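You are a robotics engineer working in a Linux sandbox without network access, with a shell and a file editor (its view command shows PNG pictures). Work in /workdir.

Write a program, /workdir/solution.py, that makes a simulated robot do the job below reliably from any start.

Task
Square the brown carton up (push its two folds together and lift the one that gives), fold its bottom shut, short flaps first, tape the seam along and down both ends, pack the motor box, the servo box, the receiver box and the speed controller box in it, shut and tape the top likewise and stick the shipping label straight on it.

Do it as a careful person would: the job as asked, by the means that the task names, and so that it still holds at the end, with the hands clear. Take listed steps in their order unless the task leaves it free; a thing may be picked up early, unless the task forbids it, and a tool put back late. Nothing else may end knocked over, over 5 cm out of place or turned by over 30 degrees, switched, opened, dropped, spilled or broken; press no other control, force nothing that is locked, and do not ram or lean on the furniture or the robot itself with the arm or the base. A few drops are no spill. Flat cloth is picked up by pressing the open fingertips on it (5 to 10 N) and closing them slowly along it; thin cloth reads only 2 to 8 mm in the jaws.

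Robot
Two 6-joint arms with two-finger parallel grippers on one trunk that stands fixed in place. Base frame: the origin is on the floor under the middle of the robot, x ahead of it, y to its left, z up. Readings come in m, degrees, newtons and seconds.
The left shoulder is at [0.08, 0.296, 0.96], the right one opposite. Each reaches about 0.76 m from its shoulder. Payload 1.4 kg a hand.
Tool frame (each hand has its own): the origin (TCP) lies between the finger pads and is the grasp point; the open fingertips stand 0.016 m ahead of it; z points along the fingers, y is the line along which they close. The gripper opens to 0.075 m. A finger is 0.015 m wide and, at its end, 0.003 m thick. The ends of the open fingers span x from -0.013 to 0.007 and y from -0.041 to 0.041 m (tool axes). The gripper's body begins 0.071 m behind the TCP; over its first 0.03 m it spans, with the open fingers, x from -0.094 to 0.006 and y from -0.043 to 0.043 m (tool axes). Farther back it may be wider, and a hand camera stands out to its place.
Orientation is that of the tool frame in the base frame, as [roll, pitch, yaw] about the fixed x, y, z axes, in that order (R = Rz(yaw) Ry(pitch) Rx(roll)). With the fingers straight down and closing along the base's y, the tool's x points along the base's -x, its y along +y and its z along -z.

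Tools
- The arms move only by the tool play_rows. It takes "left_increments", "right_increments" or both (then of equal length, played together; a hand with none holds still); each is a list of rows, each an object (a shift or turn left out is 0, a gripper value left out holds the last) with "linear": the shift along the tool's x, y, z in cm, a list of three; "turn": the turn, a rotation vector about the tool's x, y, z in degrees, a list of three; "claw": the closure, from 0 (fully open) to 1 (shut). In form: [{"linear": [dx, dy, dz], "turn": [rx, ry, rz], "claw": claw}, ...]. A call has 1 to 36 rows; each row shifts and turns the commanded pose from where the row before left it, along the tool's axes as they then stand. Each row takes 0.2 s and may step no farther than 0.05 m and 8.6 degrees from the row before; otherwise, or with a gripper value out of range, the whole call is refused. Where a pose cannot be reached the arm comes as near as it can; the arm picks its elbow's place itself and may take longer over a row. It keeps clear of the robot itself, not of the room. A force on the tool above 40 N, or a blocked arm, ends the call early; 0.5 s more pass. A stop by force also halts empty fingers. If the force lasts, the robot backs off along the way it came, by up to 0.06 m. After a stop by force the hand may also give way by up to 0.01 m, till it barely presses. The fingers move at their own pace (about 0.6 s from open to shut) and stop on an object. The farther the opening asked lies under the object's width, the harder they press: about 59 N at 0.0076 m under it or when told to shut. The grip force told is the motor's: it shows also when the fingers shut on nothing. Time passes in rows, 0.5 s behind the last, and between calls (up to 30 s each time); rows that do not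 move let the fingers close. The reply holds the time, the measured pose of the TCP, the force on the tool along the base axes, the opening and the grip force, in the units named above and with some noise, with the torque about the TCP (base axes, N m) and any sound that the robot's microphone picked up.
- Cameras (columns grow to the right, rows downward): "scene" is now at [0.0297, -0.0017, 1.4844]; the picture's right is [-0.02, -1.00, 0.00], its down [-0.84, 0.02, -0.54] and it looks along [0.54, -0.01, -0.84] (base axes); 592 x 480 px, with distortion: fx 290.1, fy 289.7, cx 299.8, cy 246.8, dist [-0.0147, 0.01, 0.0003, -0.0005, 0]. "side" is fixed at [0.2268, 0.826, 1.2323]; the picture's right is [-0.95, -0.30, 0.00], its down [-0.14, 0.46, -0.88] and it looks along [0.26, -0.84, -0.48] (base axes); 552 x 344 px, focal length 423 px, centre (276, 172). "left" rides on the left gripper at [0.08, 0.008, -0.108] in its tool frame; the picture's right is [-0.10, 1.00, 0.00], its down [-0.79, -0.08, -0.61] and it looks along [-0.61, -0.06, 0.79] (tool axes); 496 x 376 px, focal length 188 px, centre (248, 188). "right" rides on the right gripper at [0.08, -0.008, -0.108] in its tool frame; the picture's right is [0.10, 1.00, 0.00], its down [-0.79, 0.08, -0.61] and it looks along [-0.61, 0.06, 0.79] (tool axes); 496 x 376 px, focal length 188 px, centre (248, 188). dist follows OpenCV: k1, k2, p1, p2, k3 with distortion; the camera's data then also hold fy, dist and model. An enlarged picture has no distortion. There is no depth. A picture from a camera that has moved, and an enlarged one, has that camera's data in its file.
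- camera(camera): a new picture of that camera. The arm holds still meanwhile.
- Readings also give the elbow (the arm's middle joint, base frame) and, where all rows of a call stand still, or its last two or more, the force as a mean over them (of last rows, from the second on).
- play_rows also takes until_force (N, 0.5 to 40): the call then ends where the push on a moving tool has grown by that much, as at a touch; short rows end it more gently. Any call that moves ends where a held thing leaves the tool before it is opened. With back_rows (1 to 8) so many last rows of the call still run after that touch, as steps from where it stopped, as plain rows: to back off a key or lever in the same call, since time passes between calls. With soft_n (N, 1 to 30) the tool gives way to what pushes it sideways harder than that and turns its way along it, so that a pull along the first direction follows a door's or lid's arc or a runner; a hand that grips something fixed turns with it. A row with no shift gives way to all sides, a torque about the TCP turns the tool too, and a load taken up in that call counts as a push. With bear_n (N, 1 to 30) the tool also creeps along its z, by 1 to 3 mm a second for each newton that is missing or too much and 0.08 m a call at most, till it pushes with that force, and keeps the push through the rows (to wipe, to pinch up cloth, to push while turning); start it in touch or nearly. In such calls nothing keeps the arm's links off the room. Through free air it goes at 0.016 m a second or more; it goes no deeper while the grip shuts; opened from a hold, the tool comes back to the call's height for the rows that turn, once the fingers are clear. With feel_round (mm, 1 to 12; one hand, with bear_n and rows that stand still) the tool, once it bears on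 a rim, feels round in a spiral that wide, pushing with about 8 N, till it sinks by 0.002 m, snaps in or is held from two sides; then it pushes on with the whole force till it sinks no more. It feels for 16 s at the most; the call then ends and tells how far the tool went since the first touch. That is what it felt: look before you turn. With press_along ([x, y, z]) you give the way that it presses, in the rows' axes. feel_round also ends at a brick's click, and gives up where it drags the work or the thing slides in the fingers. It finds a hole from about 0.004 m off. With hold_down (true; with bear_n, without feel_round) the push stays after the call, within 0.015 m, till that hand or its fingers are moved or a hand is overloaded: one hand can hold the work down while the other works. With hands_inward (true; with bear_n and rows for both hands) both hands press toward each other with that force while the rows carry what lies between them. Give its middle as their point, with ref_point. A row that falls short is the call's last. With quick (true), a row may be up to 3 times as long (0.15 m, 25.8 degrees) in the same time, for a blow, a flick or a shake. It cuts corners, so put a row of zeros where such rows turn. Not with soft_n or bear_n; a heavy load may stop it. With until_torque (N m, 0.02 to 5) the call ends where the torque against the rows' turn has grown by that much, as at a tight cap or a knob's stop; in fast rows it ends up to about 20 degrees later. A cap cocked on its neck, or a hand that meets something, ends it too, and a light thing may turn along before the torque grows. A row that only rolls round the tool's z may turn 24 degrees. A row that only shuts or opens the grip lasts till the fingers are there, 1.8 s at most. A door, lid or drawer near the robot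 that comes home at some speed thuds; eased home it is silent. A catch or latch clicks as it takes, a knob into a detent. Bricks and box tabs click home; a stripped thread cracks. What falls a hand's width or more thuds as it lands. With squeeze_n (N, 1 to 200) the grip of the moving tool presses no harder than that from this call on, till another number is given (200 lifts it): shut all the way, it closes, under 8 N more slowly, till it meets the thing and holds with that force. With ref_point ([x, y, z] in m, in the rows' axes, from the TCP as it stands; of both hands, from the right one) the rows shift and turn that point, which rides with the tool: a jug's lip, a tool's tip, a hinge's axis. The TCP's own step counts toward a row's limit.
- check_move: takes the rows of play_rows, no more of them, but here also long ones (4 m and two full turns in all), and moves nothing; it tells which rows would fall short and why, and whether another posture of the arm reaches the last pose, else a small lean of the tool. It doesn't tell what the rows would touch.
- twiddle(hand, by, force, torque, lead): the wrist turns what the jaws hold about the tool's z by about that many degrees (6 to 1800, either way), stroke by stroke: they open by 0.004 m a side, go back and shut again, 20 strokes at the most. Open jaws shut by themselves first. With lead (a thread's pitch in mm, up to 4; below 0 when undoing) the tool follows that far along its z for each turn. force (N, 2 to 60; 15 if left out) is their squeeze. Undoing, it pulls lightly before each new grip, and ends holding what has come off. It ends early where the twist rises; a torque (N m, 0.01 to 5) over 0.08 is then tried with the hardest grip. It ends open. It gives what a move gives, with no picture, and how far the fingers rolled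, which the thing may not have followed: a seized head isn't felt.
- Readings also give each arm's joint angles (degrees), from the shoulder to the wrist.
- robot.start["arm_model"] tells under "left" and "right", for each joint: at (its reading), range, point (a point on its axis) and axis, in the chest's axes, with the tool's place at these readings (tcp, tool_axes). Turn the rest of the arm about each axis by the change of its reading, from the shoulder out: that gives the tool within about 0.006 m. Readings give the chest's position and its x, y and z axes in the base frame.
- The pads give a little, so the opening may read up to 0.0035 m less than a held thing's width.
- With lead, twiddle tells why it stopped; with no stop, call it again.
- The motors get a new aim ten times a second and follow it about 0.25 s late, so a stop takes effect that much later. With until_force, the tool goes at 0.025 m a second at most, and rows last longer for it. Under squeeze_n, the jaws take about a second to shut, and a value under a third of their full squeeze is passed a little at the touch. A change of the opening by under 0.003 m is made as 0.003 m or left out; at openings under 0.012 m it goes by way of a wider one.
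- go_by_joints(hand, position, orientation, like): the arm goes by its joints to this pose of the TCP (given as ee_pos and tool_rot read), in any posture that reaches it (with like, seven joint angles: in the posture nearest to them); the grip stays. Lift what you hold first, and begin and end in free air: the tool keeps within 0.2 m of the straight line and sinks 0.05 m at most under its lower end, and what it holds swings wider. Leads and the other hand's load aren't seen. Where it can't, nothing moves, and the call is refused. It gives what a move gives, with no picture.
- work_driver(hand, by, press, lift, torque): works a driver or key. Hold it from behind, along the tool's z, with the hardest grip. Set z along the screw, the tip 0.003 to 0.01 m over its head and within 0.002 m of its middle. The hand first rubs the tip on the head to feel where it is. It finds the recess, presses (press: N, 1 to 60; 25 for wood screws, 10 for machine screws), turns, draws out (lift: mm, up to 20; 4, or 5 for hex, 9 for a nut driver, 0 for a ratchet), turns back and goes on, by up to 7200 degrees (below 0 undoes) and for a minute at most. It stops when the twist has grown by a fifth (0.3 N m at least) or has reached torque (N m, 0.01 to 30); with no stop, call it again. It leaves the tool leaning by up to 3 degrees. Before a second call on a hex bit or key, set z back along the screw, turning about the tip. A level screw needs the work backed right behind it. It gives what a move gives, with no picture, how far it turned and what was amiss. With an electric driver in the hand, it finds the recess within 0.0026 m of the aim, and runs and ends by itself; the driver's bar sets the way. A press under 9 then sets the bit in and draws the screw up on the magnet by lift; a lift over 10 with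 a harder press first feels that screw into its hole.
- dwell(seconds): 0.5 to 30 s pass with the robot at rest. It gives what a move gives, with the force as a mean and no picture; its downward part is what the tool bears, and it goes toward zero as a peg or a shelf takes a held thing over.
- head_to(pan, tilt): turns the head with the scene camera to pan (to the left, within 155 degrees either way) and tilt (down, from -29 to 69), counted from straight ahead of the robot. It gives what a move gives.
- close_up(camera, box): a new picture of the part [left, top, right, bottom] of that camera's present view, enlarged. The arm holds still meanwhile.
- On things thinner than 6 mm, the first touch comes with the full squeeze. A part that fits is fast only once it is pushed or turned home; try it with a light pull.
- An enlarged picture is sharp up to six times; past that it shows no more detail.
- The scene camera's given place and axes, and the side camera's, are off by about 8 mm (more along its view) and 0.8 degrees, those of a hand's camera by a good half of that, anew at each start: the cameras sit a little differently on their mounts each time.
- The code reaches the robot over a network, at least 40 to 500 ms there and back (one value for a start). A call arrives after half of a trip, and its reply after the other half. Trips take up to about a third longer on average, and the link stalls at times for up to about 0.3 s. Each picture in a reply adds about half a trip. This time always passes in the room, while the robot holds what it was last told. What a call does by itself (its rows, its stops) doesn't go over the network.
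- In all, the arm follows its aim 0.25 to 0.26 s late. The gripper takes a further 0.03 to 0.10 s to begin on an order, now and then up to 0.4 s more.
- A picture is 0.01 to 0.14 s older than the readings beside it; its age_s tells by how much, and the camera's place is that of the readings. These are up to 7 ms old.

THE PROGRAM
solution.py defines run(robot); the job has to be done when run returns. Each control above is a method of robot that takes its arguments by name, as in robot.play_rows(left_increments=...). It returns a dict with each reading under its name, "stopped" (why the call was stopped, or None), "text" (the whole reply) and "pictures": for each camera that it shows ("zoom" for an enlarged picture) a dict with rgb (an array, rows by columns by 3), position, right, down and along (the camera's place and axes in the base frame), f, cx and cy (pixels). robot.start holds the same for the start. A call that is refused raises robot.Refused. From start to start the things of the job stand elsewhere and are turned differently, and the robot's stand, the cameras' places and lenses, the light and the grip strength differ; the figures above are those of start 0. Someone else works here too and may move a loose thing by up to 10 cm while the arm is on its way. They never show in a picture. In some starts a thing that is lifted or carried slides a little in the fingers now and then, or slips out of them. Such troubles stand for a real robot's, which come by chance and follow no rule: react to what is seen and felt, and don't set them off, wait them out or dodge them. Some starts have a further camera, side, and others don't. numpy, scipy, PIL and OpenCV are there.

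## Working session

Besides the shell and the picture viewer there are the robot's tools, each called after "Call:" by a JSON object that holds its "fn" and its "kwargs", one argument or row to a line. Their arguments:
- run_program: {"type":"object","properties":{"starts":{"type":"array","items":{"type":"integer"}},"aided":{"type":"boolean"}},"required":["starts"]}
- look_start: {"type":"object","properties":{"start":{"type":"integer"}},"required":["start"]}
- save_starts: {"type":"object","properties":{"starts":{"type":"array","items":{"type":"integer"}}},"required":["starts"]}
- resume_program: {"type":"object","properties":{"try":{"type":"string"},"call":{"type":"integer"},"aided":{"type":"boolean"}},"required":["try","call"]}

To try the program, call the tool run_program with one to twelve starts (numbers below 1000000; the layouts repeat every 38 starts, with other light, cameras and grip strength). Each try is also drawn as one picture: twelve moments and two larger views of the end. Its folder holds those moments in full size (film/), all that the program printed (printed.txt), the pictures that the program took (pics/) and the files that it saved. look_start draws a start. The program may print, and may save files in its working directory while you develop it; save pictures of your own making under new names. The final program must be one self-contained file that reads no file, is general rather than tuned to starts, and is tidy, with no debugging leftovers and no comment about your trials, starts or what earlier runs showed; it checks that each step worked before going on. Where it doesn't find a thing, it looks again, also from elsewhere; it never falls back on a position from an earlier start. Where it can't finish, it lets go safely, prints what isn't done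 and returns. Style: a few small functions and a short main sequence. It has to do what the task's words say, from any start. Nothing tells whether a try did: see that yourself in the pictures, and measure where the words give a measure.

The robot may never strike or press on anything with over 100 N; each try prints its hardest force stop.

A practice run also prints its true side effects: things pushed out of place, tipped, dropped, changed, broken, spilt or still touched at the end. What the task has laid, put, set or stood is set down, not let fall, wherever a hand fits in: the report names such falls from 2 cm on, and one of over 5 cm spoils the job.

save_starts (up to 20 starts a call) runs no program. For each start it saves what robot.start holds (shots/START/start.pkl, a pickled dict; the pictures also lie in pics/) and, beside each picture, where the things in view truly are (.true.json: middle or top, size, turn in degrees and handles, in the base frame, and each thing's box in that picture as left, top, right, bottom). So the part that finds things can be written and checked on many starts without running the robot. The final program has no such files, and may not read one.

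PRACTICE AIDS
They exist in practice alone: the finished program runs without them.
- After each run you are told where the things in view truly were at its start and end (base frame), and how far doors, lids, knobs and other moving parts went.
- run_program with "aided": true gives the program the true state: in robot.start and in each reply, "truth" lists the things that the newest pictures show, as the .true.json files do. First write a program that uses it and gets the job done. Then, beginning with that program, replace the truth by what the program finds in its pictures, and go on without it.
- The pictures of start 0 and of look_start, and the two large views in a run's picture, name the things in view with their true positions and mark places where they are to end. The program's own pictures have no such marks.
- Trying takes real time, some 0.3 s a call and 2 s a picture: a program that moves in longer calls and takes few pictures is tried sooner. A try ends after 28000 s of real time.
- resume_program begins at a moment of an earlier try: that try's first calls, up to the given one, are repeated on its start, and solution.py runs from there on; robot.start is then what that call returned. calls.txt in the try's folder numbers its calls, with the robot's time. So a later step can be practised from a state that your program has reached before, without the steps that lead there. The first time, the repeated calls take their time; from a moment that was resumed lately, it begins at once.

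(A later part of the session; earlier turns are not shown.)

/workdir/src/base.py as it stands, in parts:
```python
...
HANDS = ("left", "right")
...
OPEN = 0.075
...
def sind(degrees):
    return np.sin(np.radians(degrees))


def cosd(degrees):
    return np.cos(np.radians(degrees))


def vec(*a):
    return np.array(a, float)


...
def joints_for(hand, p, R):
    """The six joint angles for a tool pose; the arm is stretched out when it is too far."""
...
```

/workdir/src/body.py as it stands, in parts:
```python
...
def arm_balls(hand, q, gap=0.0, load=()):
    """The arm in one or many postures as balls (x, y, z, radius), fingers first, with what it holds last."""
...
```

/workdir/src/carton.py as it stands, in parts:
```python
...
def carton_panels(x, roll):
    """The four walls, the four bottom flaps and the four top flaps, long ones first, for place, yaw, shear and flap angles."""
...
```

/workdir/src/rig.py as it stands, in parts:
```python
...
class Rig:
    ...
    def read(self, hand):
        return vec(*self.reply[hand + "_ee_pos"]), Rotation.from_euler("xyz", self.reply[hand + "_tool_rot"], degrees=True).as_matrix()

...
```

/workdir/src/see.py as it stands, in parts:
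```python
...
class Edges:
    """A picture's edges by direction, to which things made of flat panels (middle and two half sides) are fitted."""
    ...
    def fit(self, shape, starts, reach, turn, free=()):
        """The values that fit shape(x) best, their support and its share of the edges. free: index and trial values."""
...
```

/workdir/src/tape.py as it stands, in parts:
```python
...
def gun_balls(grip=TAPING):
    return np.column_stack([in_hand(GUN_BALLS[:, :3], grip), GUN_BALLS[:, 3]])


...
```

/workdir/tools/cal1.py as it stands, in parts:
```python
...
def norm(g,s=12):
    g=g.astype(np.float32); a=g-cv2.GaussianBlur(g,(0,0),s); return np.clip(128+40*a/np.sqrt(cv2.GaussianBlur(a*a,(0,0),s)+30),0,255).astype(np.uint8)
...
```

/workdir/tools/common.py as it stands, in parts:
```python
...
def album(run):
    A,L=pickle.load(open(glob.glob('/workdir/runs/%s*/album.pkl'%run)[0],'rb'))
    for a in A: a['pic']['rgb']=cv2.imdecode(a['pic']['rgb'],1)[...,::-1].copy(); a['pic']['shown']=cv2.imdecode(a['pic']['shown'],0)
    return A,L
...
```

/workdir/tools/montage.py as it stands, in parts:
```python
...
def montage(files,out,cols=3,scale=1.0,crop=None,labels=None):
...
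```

```bash
cd /workdir && sed -n '/== 14/,/== 15/p' runs/090_start22/printed.txt | cut -c1-150; sed -n '/== 14/,/== 15/p' runs/090_start15/printed.txt | cut -c1-150 | tail -22; ls runs/090_start22/film
```

```text
== 14 fold_long_flaps done: call 445, clock 1269, cpu 12
   #446 carton r270 430 79 36 92 |  s0.15 err -3 -1 0 0 ?
   #448 carton r270 430 79 36 92 |  s0.14 err -3 -1 0 0 ?
   #449 carton r270 430 79 36 92 | 48 57 s0.14 err -3 -1 0 0 ?
   #450 note tape gun [0.3815 0.4874 0.749 ] [-4. -4.  0.] 1
   #452 handle 3 7 0 ('err', '3 -1 0', -0.7)
   #462 carton r270 433 71 34 92 |  s0.11 err -3 0 0 1 2 flaps ? 90 ? 90 89 90 90 90
   #463 peek 2 2 yaw -1.0 flaps ? 90 ? 90 89 90 90 90
   #465 roller (-0.14, -0.04, -8) at -138 0 -41 al -8 shift 0 0 gap 22
   #466 tape_seam heard: rip
   #466 roller (-0.116, -0.04, -8, 5) at -114 1 -41 al -8 shift 0 -1 gap 22
   #467 tape_seam heard: rip
   #467 roller (-0.092, 0.024, -6) at -81 0 25 al -6 shift 6 0 gap 22
   #468 roller (-0.088, 0.012, -6, 0, 2) at -81 0 12 al -6 shift 6 0 gap 22
   #469 tape_seam heard: rip
   #469 roller (-0.085, 0.012, -6, 0, 8) at -81 -2 10 al -6 shift 6 1 gap 22
   #470 tape_seam heard: rip
   #470 roller (-0.063, 0.012, -2, 0, 8) at -60 0 9 al -2 shift 6 0 gap 22
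   #472 tape_seam heard: rip, rip
   #472 roller (-0.005, 0.012, 8, 0, 8) at -3 -3 9 al 9 shift 6 3 gap 22
   #473 tape_seam heard: rip, rip
   #473 roller (0.055, 0.012, 25, 0, 8) at 61 1 8 al 26 shift 6 2 gap 22
   #474 carton r270 433 71 34 92 |  s0.08 err -3 -1 0 1 2 flaps 90 ? ? 90 90 90 90 90
   #477 roller (0.085, 0.012, 52, 0, 2) at 96 4 9 al 51 shift 6 -1 gap 22
   #478 tape_seam heard: rip
   #478 roller (0.112, -0.015479312309026418, 55) at 101 -2 6 al 60 shift 6 1 gap 22
   #479 roller (0.11800000000000001, -0.015479312309026418, 55) at 104 -2 7 al 61 shift 6 2 gap 22
   #480 roller (0.12400000000000001, -0.015479312309026418, 55) at 111 -2 6 al 61 shift 6 4 gap 22
   #481 roller (0.13, -0.015479312309026418, 55) at 131 2 -8 al 57 shift 6 2 gap 22
   #483 roller (0.12, -0.03, 55, -3) at 132 1 -31 al 55 shift 11 2 gap 22
   #484 tape_seam heard: snap, rip, snap, rip
   #484 roller (0.12, -0.061, 55, -5) at 130 0 -60 al 55 shift 11 2 gap 22
   #485 roller (0.145, -0.055, 38) at 162 4 -57 al 37 shift 11 -1 gap 22
   #487 peek 16 3 yaw -1.0 flaps 90 90 90 ? 90 90 90 ?
   #490 tape_seam heard: snap
   #494 note tape gun [0.3826 0.4927 0.749 ] [-224.  311. -165.] 61
   #496 carton r270 445 77 33 90 |  s0.08 err -1 1 0 0 ?
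== 15 tape_seam done: call 497, clock 1402, cpu 11
   #501 carton r270 431 69 35 92 |  s0.09 err -1 0 0 1 1 flaps 90 ? ? 90 90 90 90 90
   #502 tape_seam heard: rip
   #504 tape_seam heard: rip
   #504 roller (0.085, 0.012, 52, 0, 2) at 91 4 9 al 51 shift 5 -1 gap 22
   #505 tape_seam heard: rip
   #505 roller (0.112, -0.015261432025539291, 55) at 96 -4 6 al 61 shift 5 2 gap 22
   #506 roller (0.11800000000000001, -0.015261432025539291, 55) at 100 -2 7 al 61 shift 5 3 gap 22
   #507 roller (0.12400000000000001, -0.015261432025539291, 55) at 106 -2 7 al 61 shift 5 5 gap 22
   #508 roller (0.13, -0.015261432025539291, 55) at 112 -1 7 al 61 shift 5 6 gap 22
   #509 roller (0.136, -0.015261432025539291, 55) at 139 6 -15 al 55 shift 5 2 gap 22
   #511 tape_seam heard: rip
   #511 roller (0.12, -0.03, 55, -3) at 129 -1 -28 al 57 shift 19 3 gap 22
   #512 tape_seam heard: rip
   #512 roller (0.12, -0.061, 55, -5) at 127 -2 -57 al 57 shift 19 4 gap 22
   #513 roller (0.12, -0.061, 45, -5) at 126 -1 -61 al 47 shift 19 4 gap 22
   #514 tape_seam heard: snap
   #514 roller (0.12, -0.061, 35, -5) at 127 1 -61 al 37 shift 19 4 gap 22
   #515 roller (0.145, -0.055, 38) at 167 6 -57 al 37 shift 19 0 gap 22
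   #517 peek 11 2 yaw -1.0 flaps 90 90 90 ? 90 90 ? 90
   #524 note tape gun [0.34   0.4908 0.749 ] [-268.  306. -166.] 62
   #526 carton r270 440 73 34 90 |  s0.09 err 0 1 0 0 ?
== 15 tape_seam done: call 527, clock 1425, cpu 12
00_0s.png
01_40s.png
02_90s.png
03_171s.png
04_244s.png
05_345s.png
06_492s.png
07_698s.png
08_921s.png
09_1156s.png
10_1364s.png
11_1525s.png
```

```bash
cd /workdir && python3 -c "
from PIL import Image
a=Image.open('runs/090_start22/film.png'); print(a.size)
w,h=a.size; a.crop((0,h-520,w,h)).save('v/b.png')"; ls runs/090_start22/pics | tail -30
```

```text
(1280, 1000)
552_zoom.json
552_zoom.png
553_zoom.json
553_zoom.png
554_zoom.json
554_zoom.png
556_left.json
556_left.png
568_zoom.json
568_zoom.png
569_zoom.json
569_zoom.png
570_zoom.json
570_zoom.png
571_zoom.json
571_zoom.png
573_zoom.json
573_zoom.png
576_left.json
576_left.png
577_zoom.json
577_zoom.png
584_zoom.json
584_zoom.png
598_zoom.json
598_zoom.png
599_zoom.json
599_zoom.png
600_zoom.json
600_zoom.png
```

View /workdir/v/b.png

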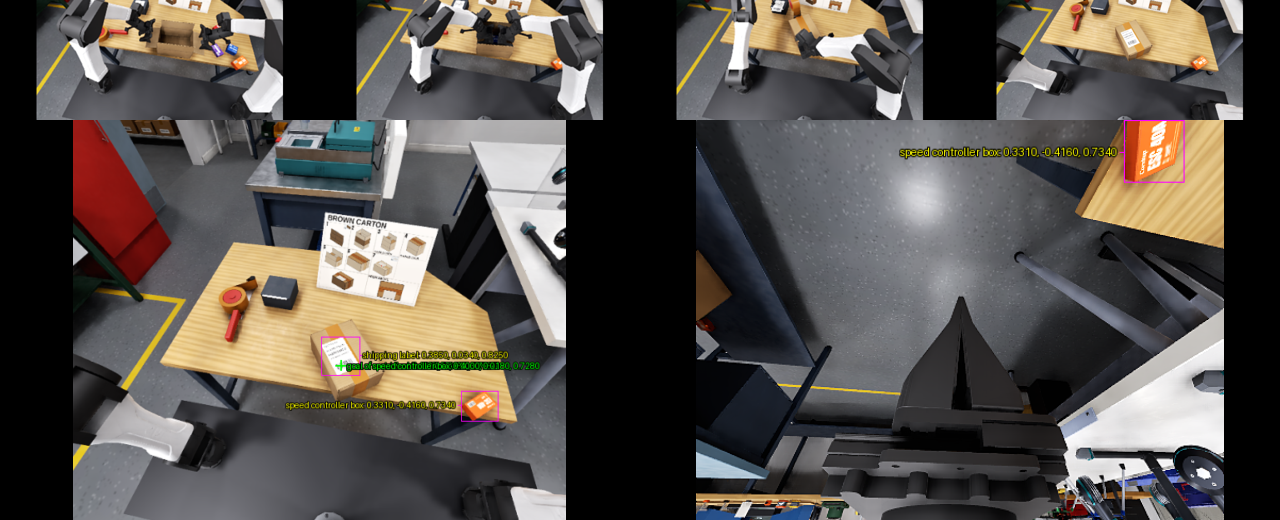

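```bash
cd /workdir && cat > /tmp/a.py <<'E'
exec(open('/workdir/tools/common.py').read())
ims=[]
for r,cs in (('099',(333,337,351)),('098',(339,343))):
    A,L=album(r)
    for a in A:
        if a['call'] in cs:
            im=a['pic']['rgb'].copy(); im[a['pic']['shown']==0]//=2; ims.append(Image.fromarray(im))
A,L=album('090_start22')
ims+=[Image.fromarray(a['pic']['rgb']) for a in A if a['call'] in (452,)]
montage(ims,'/workdir/v/b.png',3,0.8)
E
python3 /tmp/a.py | head -40
```

```text
(no output)
```

View /workdir/v/b.png

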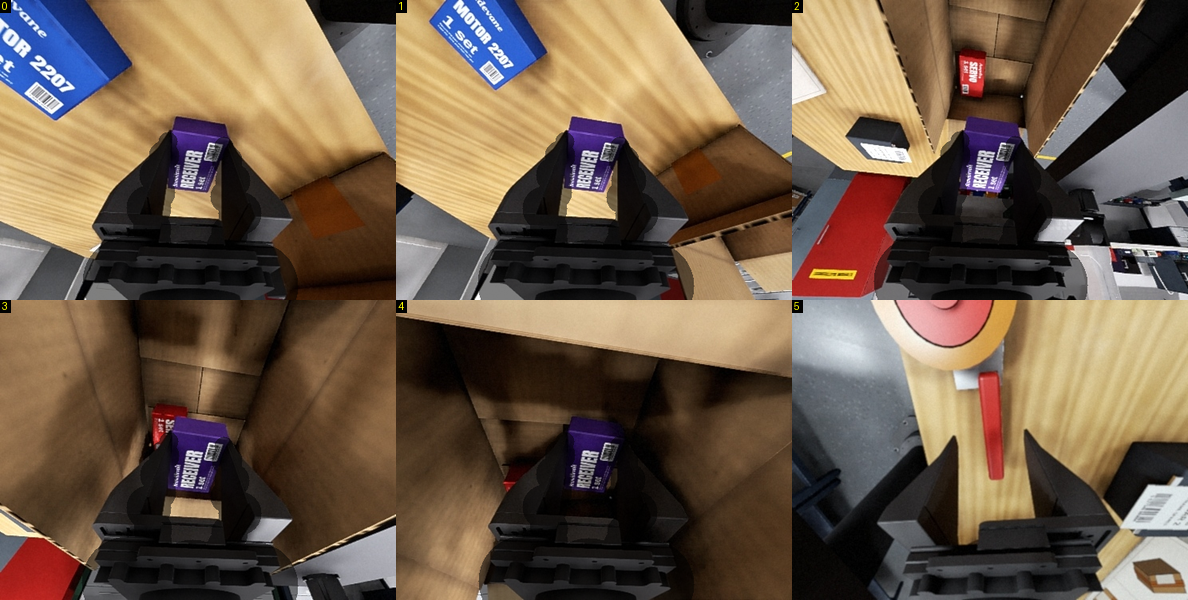

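```bash
cd /workdir && cat > /tmp/a.py <<'E'
exec(open('/workdir/tools/common.py').read())
import sys
rng=np.random.default_rng(0)
for r in sys.argv[1:]:
    A,L=album(r)
    for a in A:
        if 'fit' in a and a['args'][0]==0.11:
            x=a['expect']; roll=a['roll']; E=Edges(a['pic'],vec(*x[:2],0.77)); shape=lambda x:carton_panels(x,roll)
            n=E.fit(shape,[x],0.006,3); f=E.fit(shape,[x],0.11,10)
            out=[]
            for d in (0.02,0.04,0.08):
                y=x.copy(); t=rng.uniform(0,360); y[:2]+=d*vec(cosd(t),sind(t)); y[2]+=rng.uniform(-5,5)
                out.append(E.fit(shape,[y],0.006,3)[1])
            print(r[4:],a['call'],a['tag'][:12],roll,'near %.3f d%d  far %.3f d%d  ratio %.2f | moved ratios'%(n[2],1000*np.linalg.norm(n[0][:2]-x[:2]),f[2],1000*np.linalg.norm(f[0][:2]-x[:2]),f[1]/n[1]),np.round(f[1]/np.maximum(out,1e-3),1))
E
(python3 /tmp/a.py 090_start0 090_start9 090_start15 > /tmp/o1 & python3 /tmp/a.py 090_start22 090_start32 > /tmp/o2; wait; cat /tmp/o1 /tmp/o2)
```

```text
start0 174 lay_straight 0 near 0.101 d0  far 0.104 d0  ratio 1.03 | moved ratios [ 1.   2.7 15.6]
start0 181 lay_straight 0 near 0.122 d0  far 0.122 d0  ratio 1.00 | moved ratios [ 54.2 127.8   5.9]
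start0 189 square_up 0 near 0.180 d0  far 0.180 d0  ratio 1.00 | moved ratios [  1.4   3.2 434.4]
start0 201 square_up 0 near 0.168 d0  far 0.168 d0  ratio 1.00 | moved ratios [  2.4  36.1 405.6]
start0 212 square_up 0 near 0.141 d0  far 0.140 d0  ratio 1.00 | moved ratios [  1.  343.6 343.6]
start0 222 square_up 0 near 0.145 d0  far 0.147 d0  ratio 1.01 | moved ratios [  1.  356.    2.8]
start0 232 square_up 0 near 0.146 d0  far 0.146 d0  ratio 1.00 | moved ratios [ 27.3 352.    3. ]
start9 222 lay_straight 0 near 0.116 d0  far 0.116 d0  ratio 1.00 | moved ratios [  2.  279.3 279.3]
start9 230 square_up 0 near 0.173 d0  far 0.173 d0  ratio 1.00 | moved ratios [  1.2   2.6 416.1]
start9 245 square_up 0 near 0.172 d0  far 0.173 d0  ratio 1.01 | moved ratios [1.7 2.6 2.7]
start9 260 stand_up 0 near 0.123 d0  far 0.124 d0  ratio 1.00 | moved ratios [  1.7 241.5 241.5]
start9 268 stand_up 0 near 0.112 d0  far 0.108 d0  ratio 0.96 | moved ratios [  6. 211. 211.]
start9 277 stand_up 0 near 0.087 d0  far 0.090 d0  ratio 1.03 | moved ratios [  2.9   3.2 196.3]
start15 176 square_up 0 near 0.168 d0  far 0.168 d0  ratio 1.00 | moved ratios [11.9  3.1  3.4]
start15 191 stand_up 0 near 0.111 d0  far 0.110 d0  ratio 0.99 | moved ratios [  6.7   8.  213.7]
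start15 201 fold_short_f 90 near 0.106 d0  far 0.105 d0  ratio 1.00 | moved ratios [  1.  311.6 311.6]
start15 230 fold_long_fl 90 near 0.141 d0  far 0.140 d0  ratio 1.00 | moved ratios [  1.7 311.3 311.3]
start15 240 fold_long_fl 90 near 0.096 d0  far 0.096 d0  ratio 1.00 | moved ratios [262.3 262.3 262.3]
start15 263 tape_seam 90 near 0.163 d0  far 0.163 d0  ratio 1.00 | moved ratios [  1.    2.6 377.2]
start15 308 turn_upright 90 near 0.072 d0  far 0.072 d0  ratio 1.00 | moved ratios [  8.1 167.1 167.1]
start15 318 turn_upright 180 near 0.143 d0  far 0.143 d0  ratio 1.00 | moved ratios [ 1.  11.6 11.7]
start15 327 turn_upright 270 near 0.070 d0  far 0.070 d0  ratio 1.00 | moved ratios [  1.  175.4 175.4]
start15 336 spread_short 270 near 0.058 d0  far 0.059 d0  ratio 1.02 | moved ratios [1.7 2.2 4.9]
start15 426 fold_short_f 270 near 0.105 d0  far 0.104 d0  ratio 0.98 | moved ratios [  1.  277.2  38.7]
start15 440 fold_short_f 270 near 0.049 d1  far 0.054 d1  ratio 1.10 | moved ratios [105.5   2.4 105.5]
start15 452 fold_long_fl 270 near 0.095 d0  far 0.097 d0  ratio 1.03 | moved ratios [1.3 2.5 3.7]
start15 462 fold_long_fl 270 near 0.115 d0  far 0.113 d0  ratio 0.98 | moved ratios [  8.1  21.3 242.2]
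start15 485 tape_seam 270 near 0.144 d0  far 0.144 d0  ratio 0.99 | moved ratios [  1.2 262.7 262.7]
start15 558 label_carton 270 near 0.034 d1  far 0.033 d1  ratio 0.97 | moved ratios [1.  5.7 7.4]
start22 157 lay_straight 0 near 0.125 d0  far 0.126 d0  ratio 1.01 | moved ratios [  4.4 297.  297. ]
start22 165 square_up 0 near 0.142 d0  far 0.143 d0  ratio 1.01 | moved ratios [  1.   33.  341.5]
start22 180 stand_up 0 near 0.109 d0  far 0.111 d0  ratio 1.02 | moved ratios [ 1.7  6.1 84.3]
start22 190 fold_short_f 90 near 0.108 d0  far 0.108 d0  ratio 1.00 | moved ratios [  3.1 321.5 321.5]
start22 220 fold_long_fl 90 near 0.136 d0  far 0.135 d1  ratio 0.99 | moved ratios [306.4 306.4 306.4]
start22 230 fold_long_fl 90 near 0.116 d0  far 0.116 d0  ratio 1.00 | moved ratios [319.3   7.1 319.3]
start22 253 tape_seam 90 near 0.159 d0  far 0.158 d0  ratio 1.00 | moved ratios [  1.1 243.1  32.2]
start22 298 turn_upright 90 near 0.079 d0  far 0.078 d0  ratio 0.99 | moved ratios [  3.7   3.  155.6]
start22 308 turn_upright 180 near 0.127 d0  far 0.127 d0  ratio 1.00 | moved ratios [  3.5   5.7 203.1]
start22 317 turn_upright 270 near 0.091 d0  far 0.088 d0  ratio 0.97 | moved ratios [  5.4 226.    4.8]
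start22 326 spread_short 270 near 0.056 d1  far 0.056 d1  ratio 1.00 | moved ratios [  1.    3.1 141.5]
start22 413 fold_short_f 270 near 0.093 d0  far 0.091 d0  ratio 0.98 | moved ratios [ 10.5 250.9 250.9]
start22 425 fold_long_fl 270 near 0.117 d0  far 0.118 d0  ratio 1.01 | moved ratios [  7.4   7.  233.9]
start22 435 fold_long_fl 270 near 0.150 d0  far 0.148 d0  ratio 0.99 | moved ratios [  5.1 332.2 332.2]
start22 458 tape_seam 270 near 0.135 d0  far 0.132 d0  ratio 0.98 | moved ratios [  1.9 248.    3.3]
start22 528 label_carton 270 near 0.034 d1  far 0.034 d1  ratio 1.00 | moved ratios [ 1.2  8.2 64.7]
start32 137 lay_straight 0 near 0.102 d3  far 0.102 d3  ratio 1.00 | moved ratios [  1.  240.1  11.8]
start32 145 square_up 0 near 0.145 d0  far 0.145 d0  ratio 1.00 | moved ratios [2.7 2.3 8.5]
start32 160 stand_up 0 near 0.106 d4  far 0.111 d4  ratio 1.05 | moved ratios [ 18.5 218.6 218.6]
start32 170 fold_short_f 90 near 0.084 d0  far 0.086 d0  ratio 1.03 | moved ratios [ 13.2 254.9 254.9]
start32 200 fold_long_fl 90 near 0.138 d0  far 0.138 d0  ratio 1.00 | moved ratios [  3.2 314.3   5.4]
start32 210 fold_long_fl 90 near 0.105 d0  far 0.106 d0  ratio 1.02 | moved ratios [ 1.3  5.8 10.4]
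start32 233 tape_seam 90 near 0.131 d0  far 0.132 d0  ratio 1.00 | moved ratios [ 21.1 300.4 300.4]
start32 271 turn_upright 90 near 0.049 d1  far 0.050 d1  ratio 1.01 | moved ratios [ 1.   3.8 85.6]
start32 281 turn_upright 180 near 0.149 d0  far 0.147 d0  ratio 0.99 | moved ratios [  1.   21.9 236.6]
start32 291 spread_short 270 near 0.074 d0  far 0.074 d0  ratio 1.00 | moved ratios [1.3 3.4 5.8]
start32 397 fold_short_f 270 near 0.095 d0  far 0.095 d0  ratio 1.00 | moved ratios [  1. 259. 259.]
start32 407 fold_short_f 270 near 0.092 d0  far 0.093 d0  ratio 1.00 | moved ratios [94.6  3.3  3.9]
start32 418 fold_short_f 270 near 0.096 d0  far 0.094 d0  ratio 0.99 | moved ratios [  4.9 244.8 244.8]
```

```bash
cd /workdir && grep -n "leant\|touch" runs/090_start*/printed.txt runs/084_start0/printed.txt | cut -c1-230; cat > /tmp/a.py <<'E'
exec(open('/workdir/tools/common.py').read())
for f in ('boxes','fold','tape'): exec(open('/workdir/src/%s.py'%f).read())
for r in ('090_start32','090_start15','090_start22'):
    A,L=album(r)
    ms=[m for m in L['moves'] if m[1]=='tape_seam']
    last={}
    for m in ms[:26]:
        last.update({h:v[1] for h,v in m[2].items()})
        if len(last)==2:
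            B={h:arm_balls(h,joints_for(h,*last[h]),0.022 if h=='left' else OPEN,gun_balls() if h=='left' else ())[0] for h in HANDS}
            D=cdist(B['left'][:,:3],B['right'][:,:3])-B['left'][:,3:]-B['right'][:,3]
            i,j=np.unravel_index(D.argmin(),D.shape)
            if D.min()<0.045: print(r,m[0],list(m[2]),round(1000*D.min()),i,j,B['left'][i].round(3),B['right'][j].round(3))
E
python3 /tmp/a.py
```

```text
runs/090_start32/printed.txt:31:   #239 tape_seam the right forearm leant on something, up to 8 N
runs/084_start0/printed.txt:22:   #286 tape_seam the right forearm leant on something, up to 13 N
runs/084_start0/printed.txt:23:   #287 tape_seam the right forearm leant on something, up to 13 N
090_start32 239 ['left'] 32 45 35 [ 0.263 -0.082  1.154  0.02 ] [ 0.302 -0.163  1.17   0.04 ]
090_start32 240 ['left'] 36 45 34 [ 0.271 -0.074  1.132  0.02 ] [ 0.338 -0.143  1.142  0.04 ]
090_start32 241 ['left'] 32 45 34 [ 0.291 -0.064  1.131  0.02 ] [ 0.338 -0.143  1.142  0.04 ]
090_start32 242 ['left'] 38 0 33 [ 0.326 -0.055  1.128  0.006] [ 0.373 -0.123  1.113  0.04 ]
090_start32 243 ['left'] 37 0 33 [ 0.331 -0.053  1.126  0.006] [ 0.373 -0.123  1.113  0.04 ]
090_start32 244 ['left'] 37 38 11 [ 0.391 -0.008  0.919  0.014] [0.439 0.029 0.93  0.01 ]
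090_start32 245 ['left'] 23 38 11 [0.402 0.002 0.918 0.014] [0.439 0.029 0.93  0.01 ]
090_start15 269 ['left'] 40 45 35 [ 0.25  -0.059  1.153  0.02 ] [ 0.292 -0.148  1.17   0.04 ]
090_start15 270 ['left'] 40 45 34 [ 0.258 -0.053  1.133  0.02 ] [ 0.326 -0.126  1.14   0.04 ]
090_start15 271 ['left'] 37 45 34 [ 0.279 -0.041  1.133  0.02 ] [ 0.326 -0.126  1.14   0.04 ]
090_start15 272 ['left'] 38 51 32 [ 0.32  -0.009  1.051  0.029] [ 0.394 -0.081  1.081  0.04 ]
090_start15 273 ['left'] 42 0 33 [ 0.317 -0.027  1.117  0.006] [ 0.36  -0.104  1.111  0.04 ]
090_start15 274 ['left'] 41 0 33 [ 0.318 -0.027  1.113  0.006] [ 0.36  -0.104  1.111  0.04 ]
090_start15 275 ['left'] 27 38 11 [0.386 0.026 0.908 0.014] [0.423 0.056 0.927 0.01 ]
090_start22 259 ['left'] 42 45 35 [ 0.248 -0.058  1.149  0.02 ] [ 0.293 -0.148  1.168  0.04 ]
090_start22 260 ['left'] 43 45 34 [ 0.255 -0.053  1.13   0.02 ] [ 0.327 -0.126  1.139  0.04 ]
090_start22 261 ['left'] 39 45 34 [ 0.277 -0.04   1.13   0.02 ] [ 0.327 -0.126  1.139  0.04 ]
090_start22 262 ['left'] 41 51 32 [ 0.32  -0.007  1.048  0.029] [ 0.395 -0.081  1.08   0.04 ]
090_start22 263 ['left'] 41 0 33 [ 0.317 -0.029  1.117  0.006] [ 0.361 -0.103  1.11   0.04 ]
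090_start22 264 ['left'] 42 0 33 [ 0.318 -0.027  1.114  0.006] [ 0.361 -0.103  1.11   0.04 ]
090_start22 265 ['left'] 30 38 11 [0.385 0.025 0.908 0.014] [0.425 0.057 0.927 0.01 ]
```

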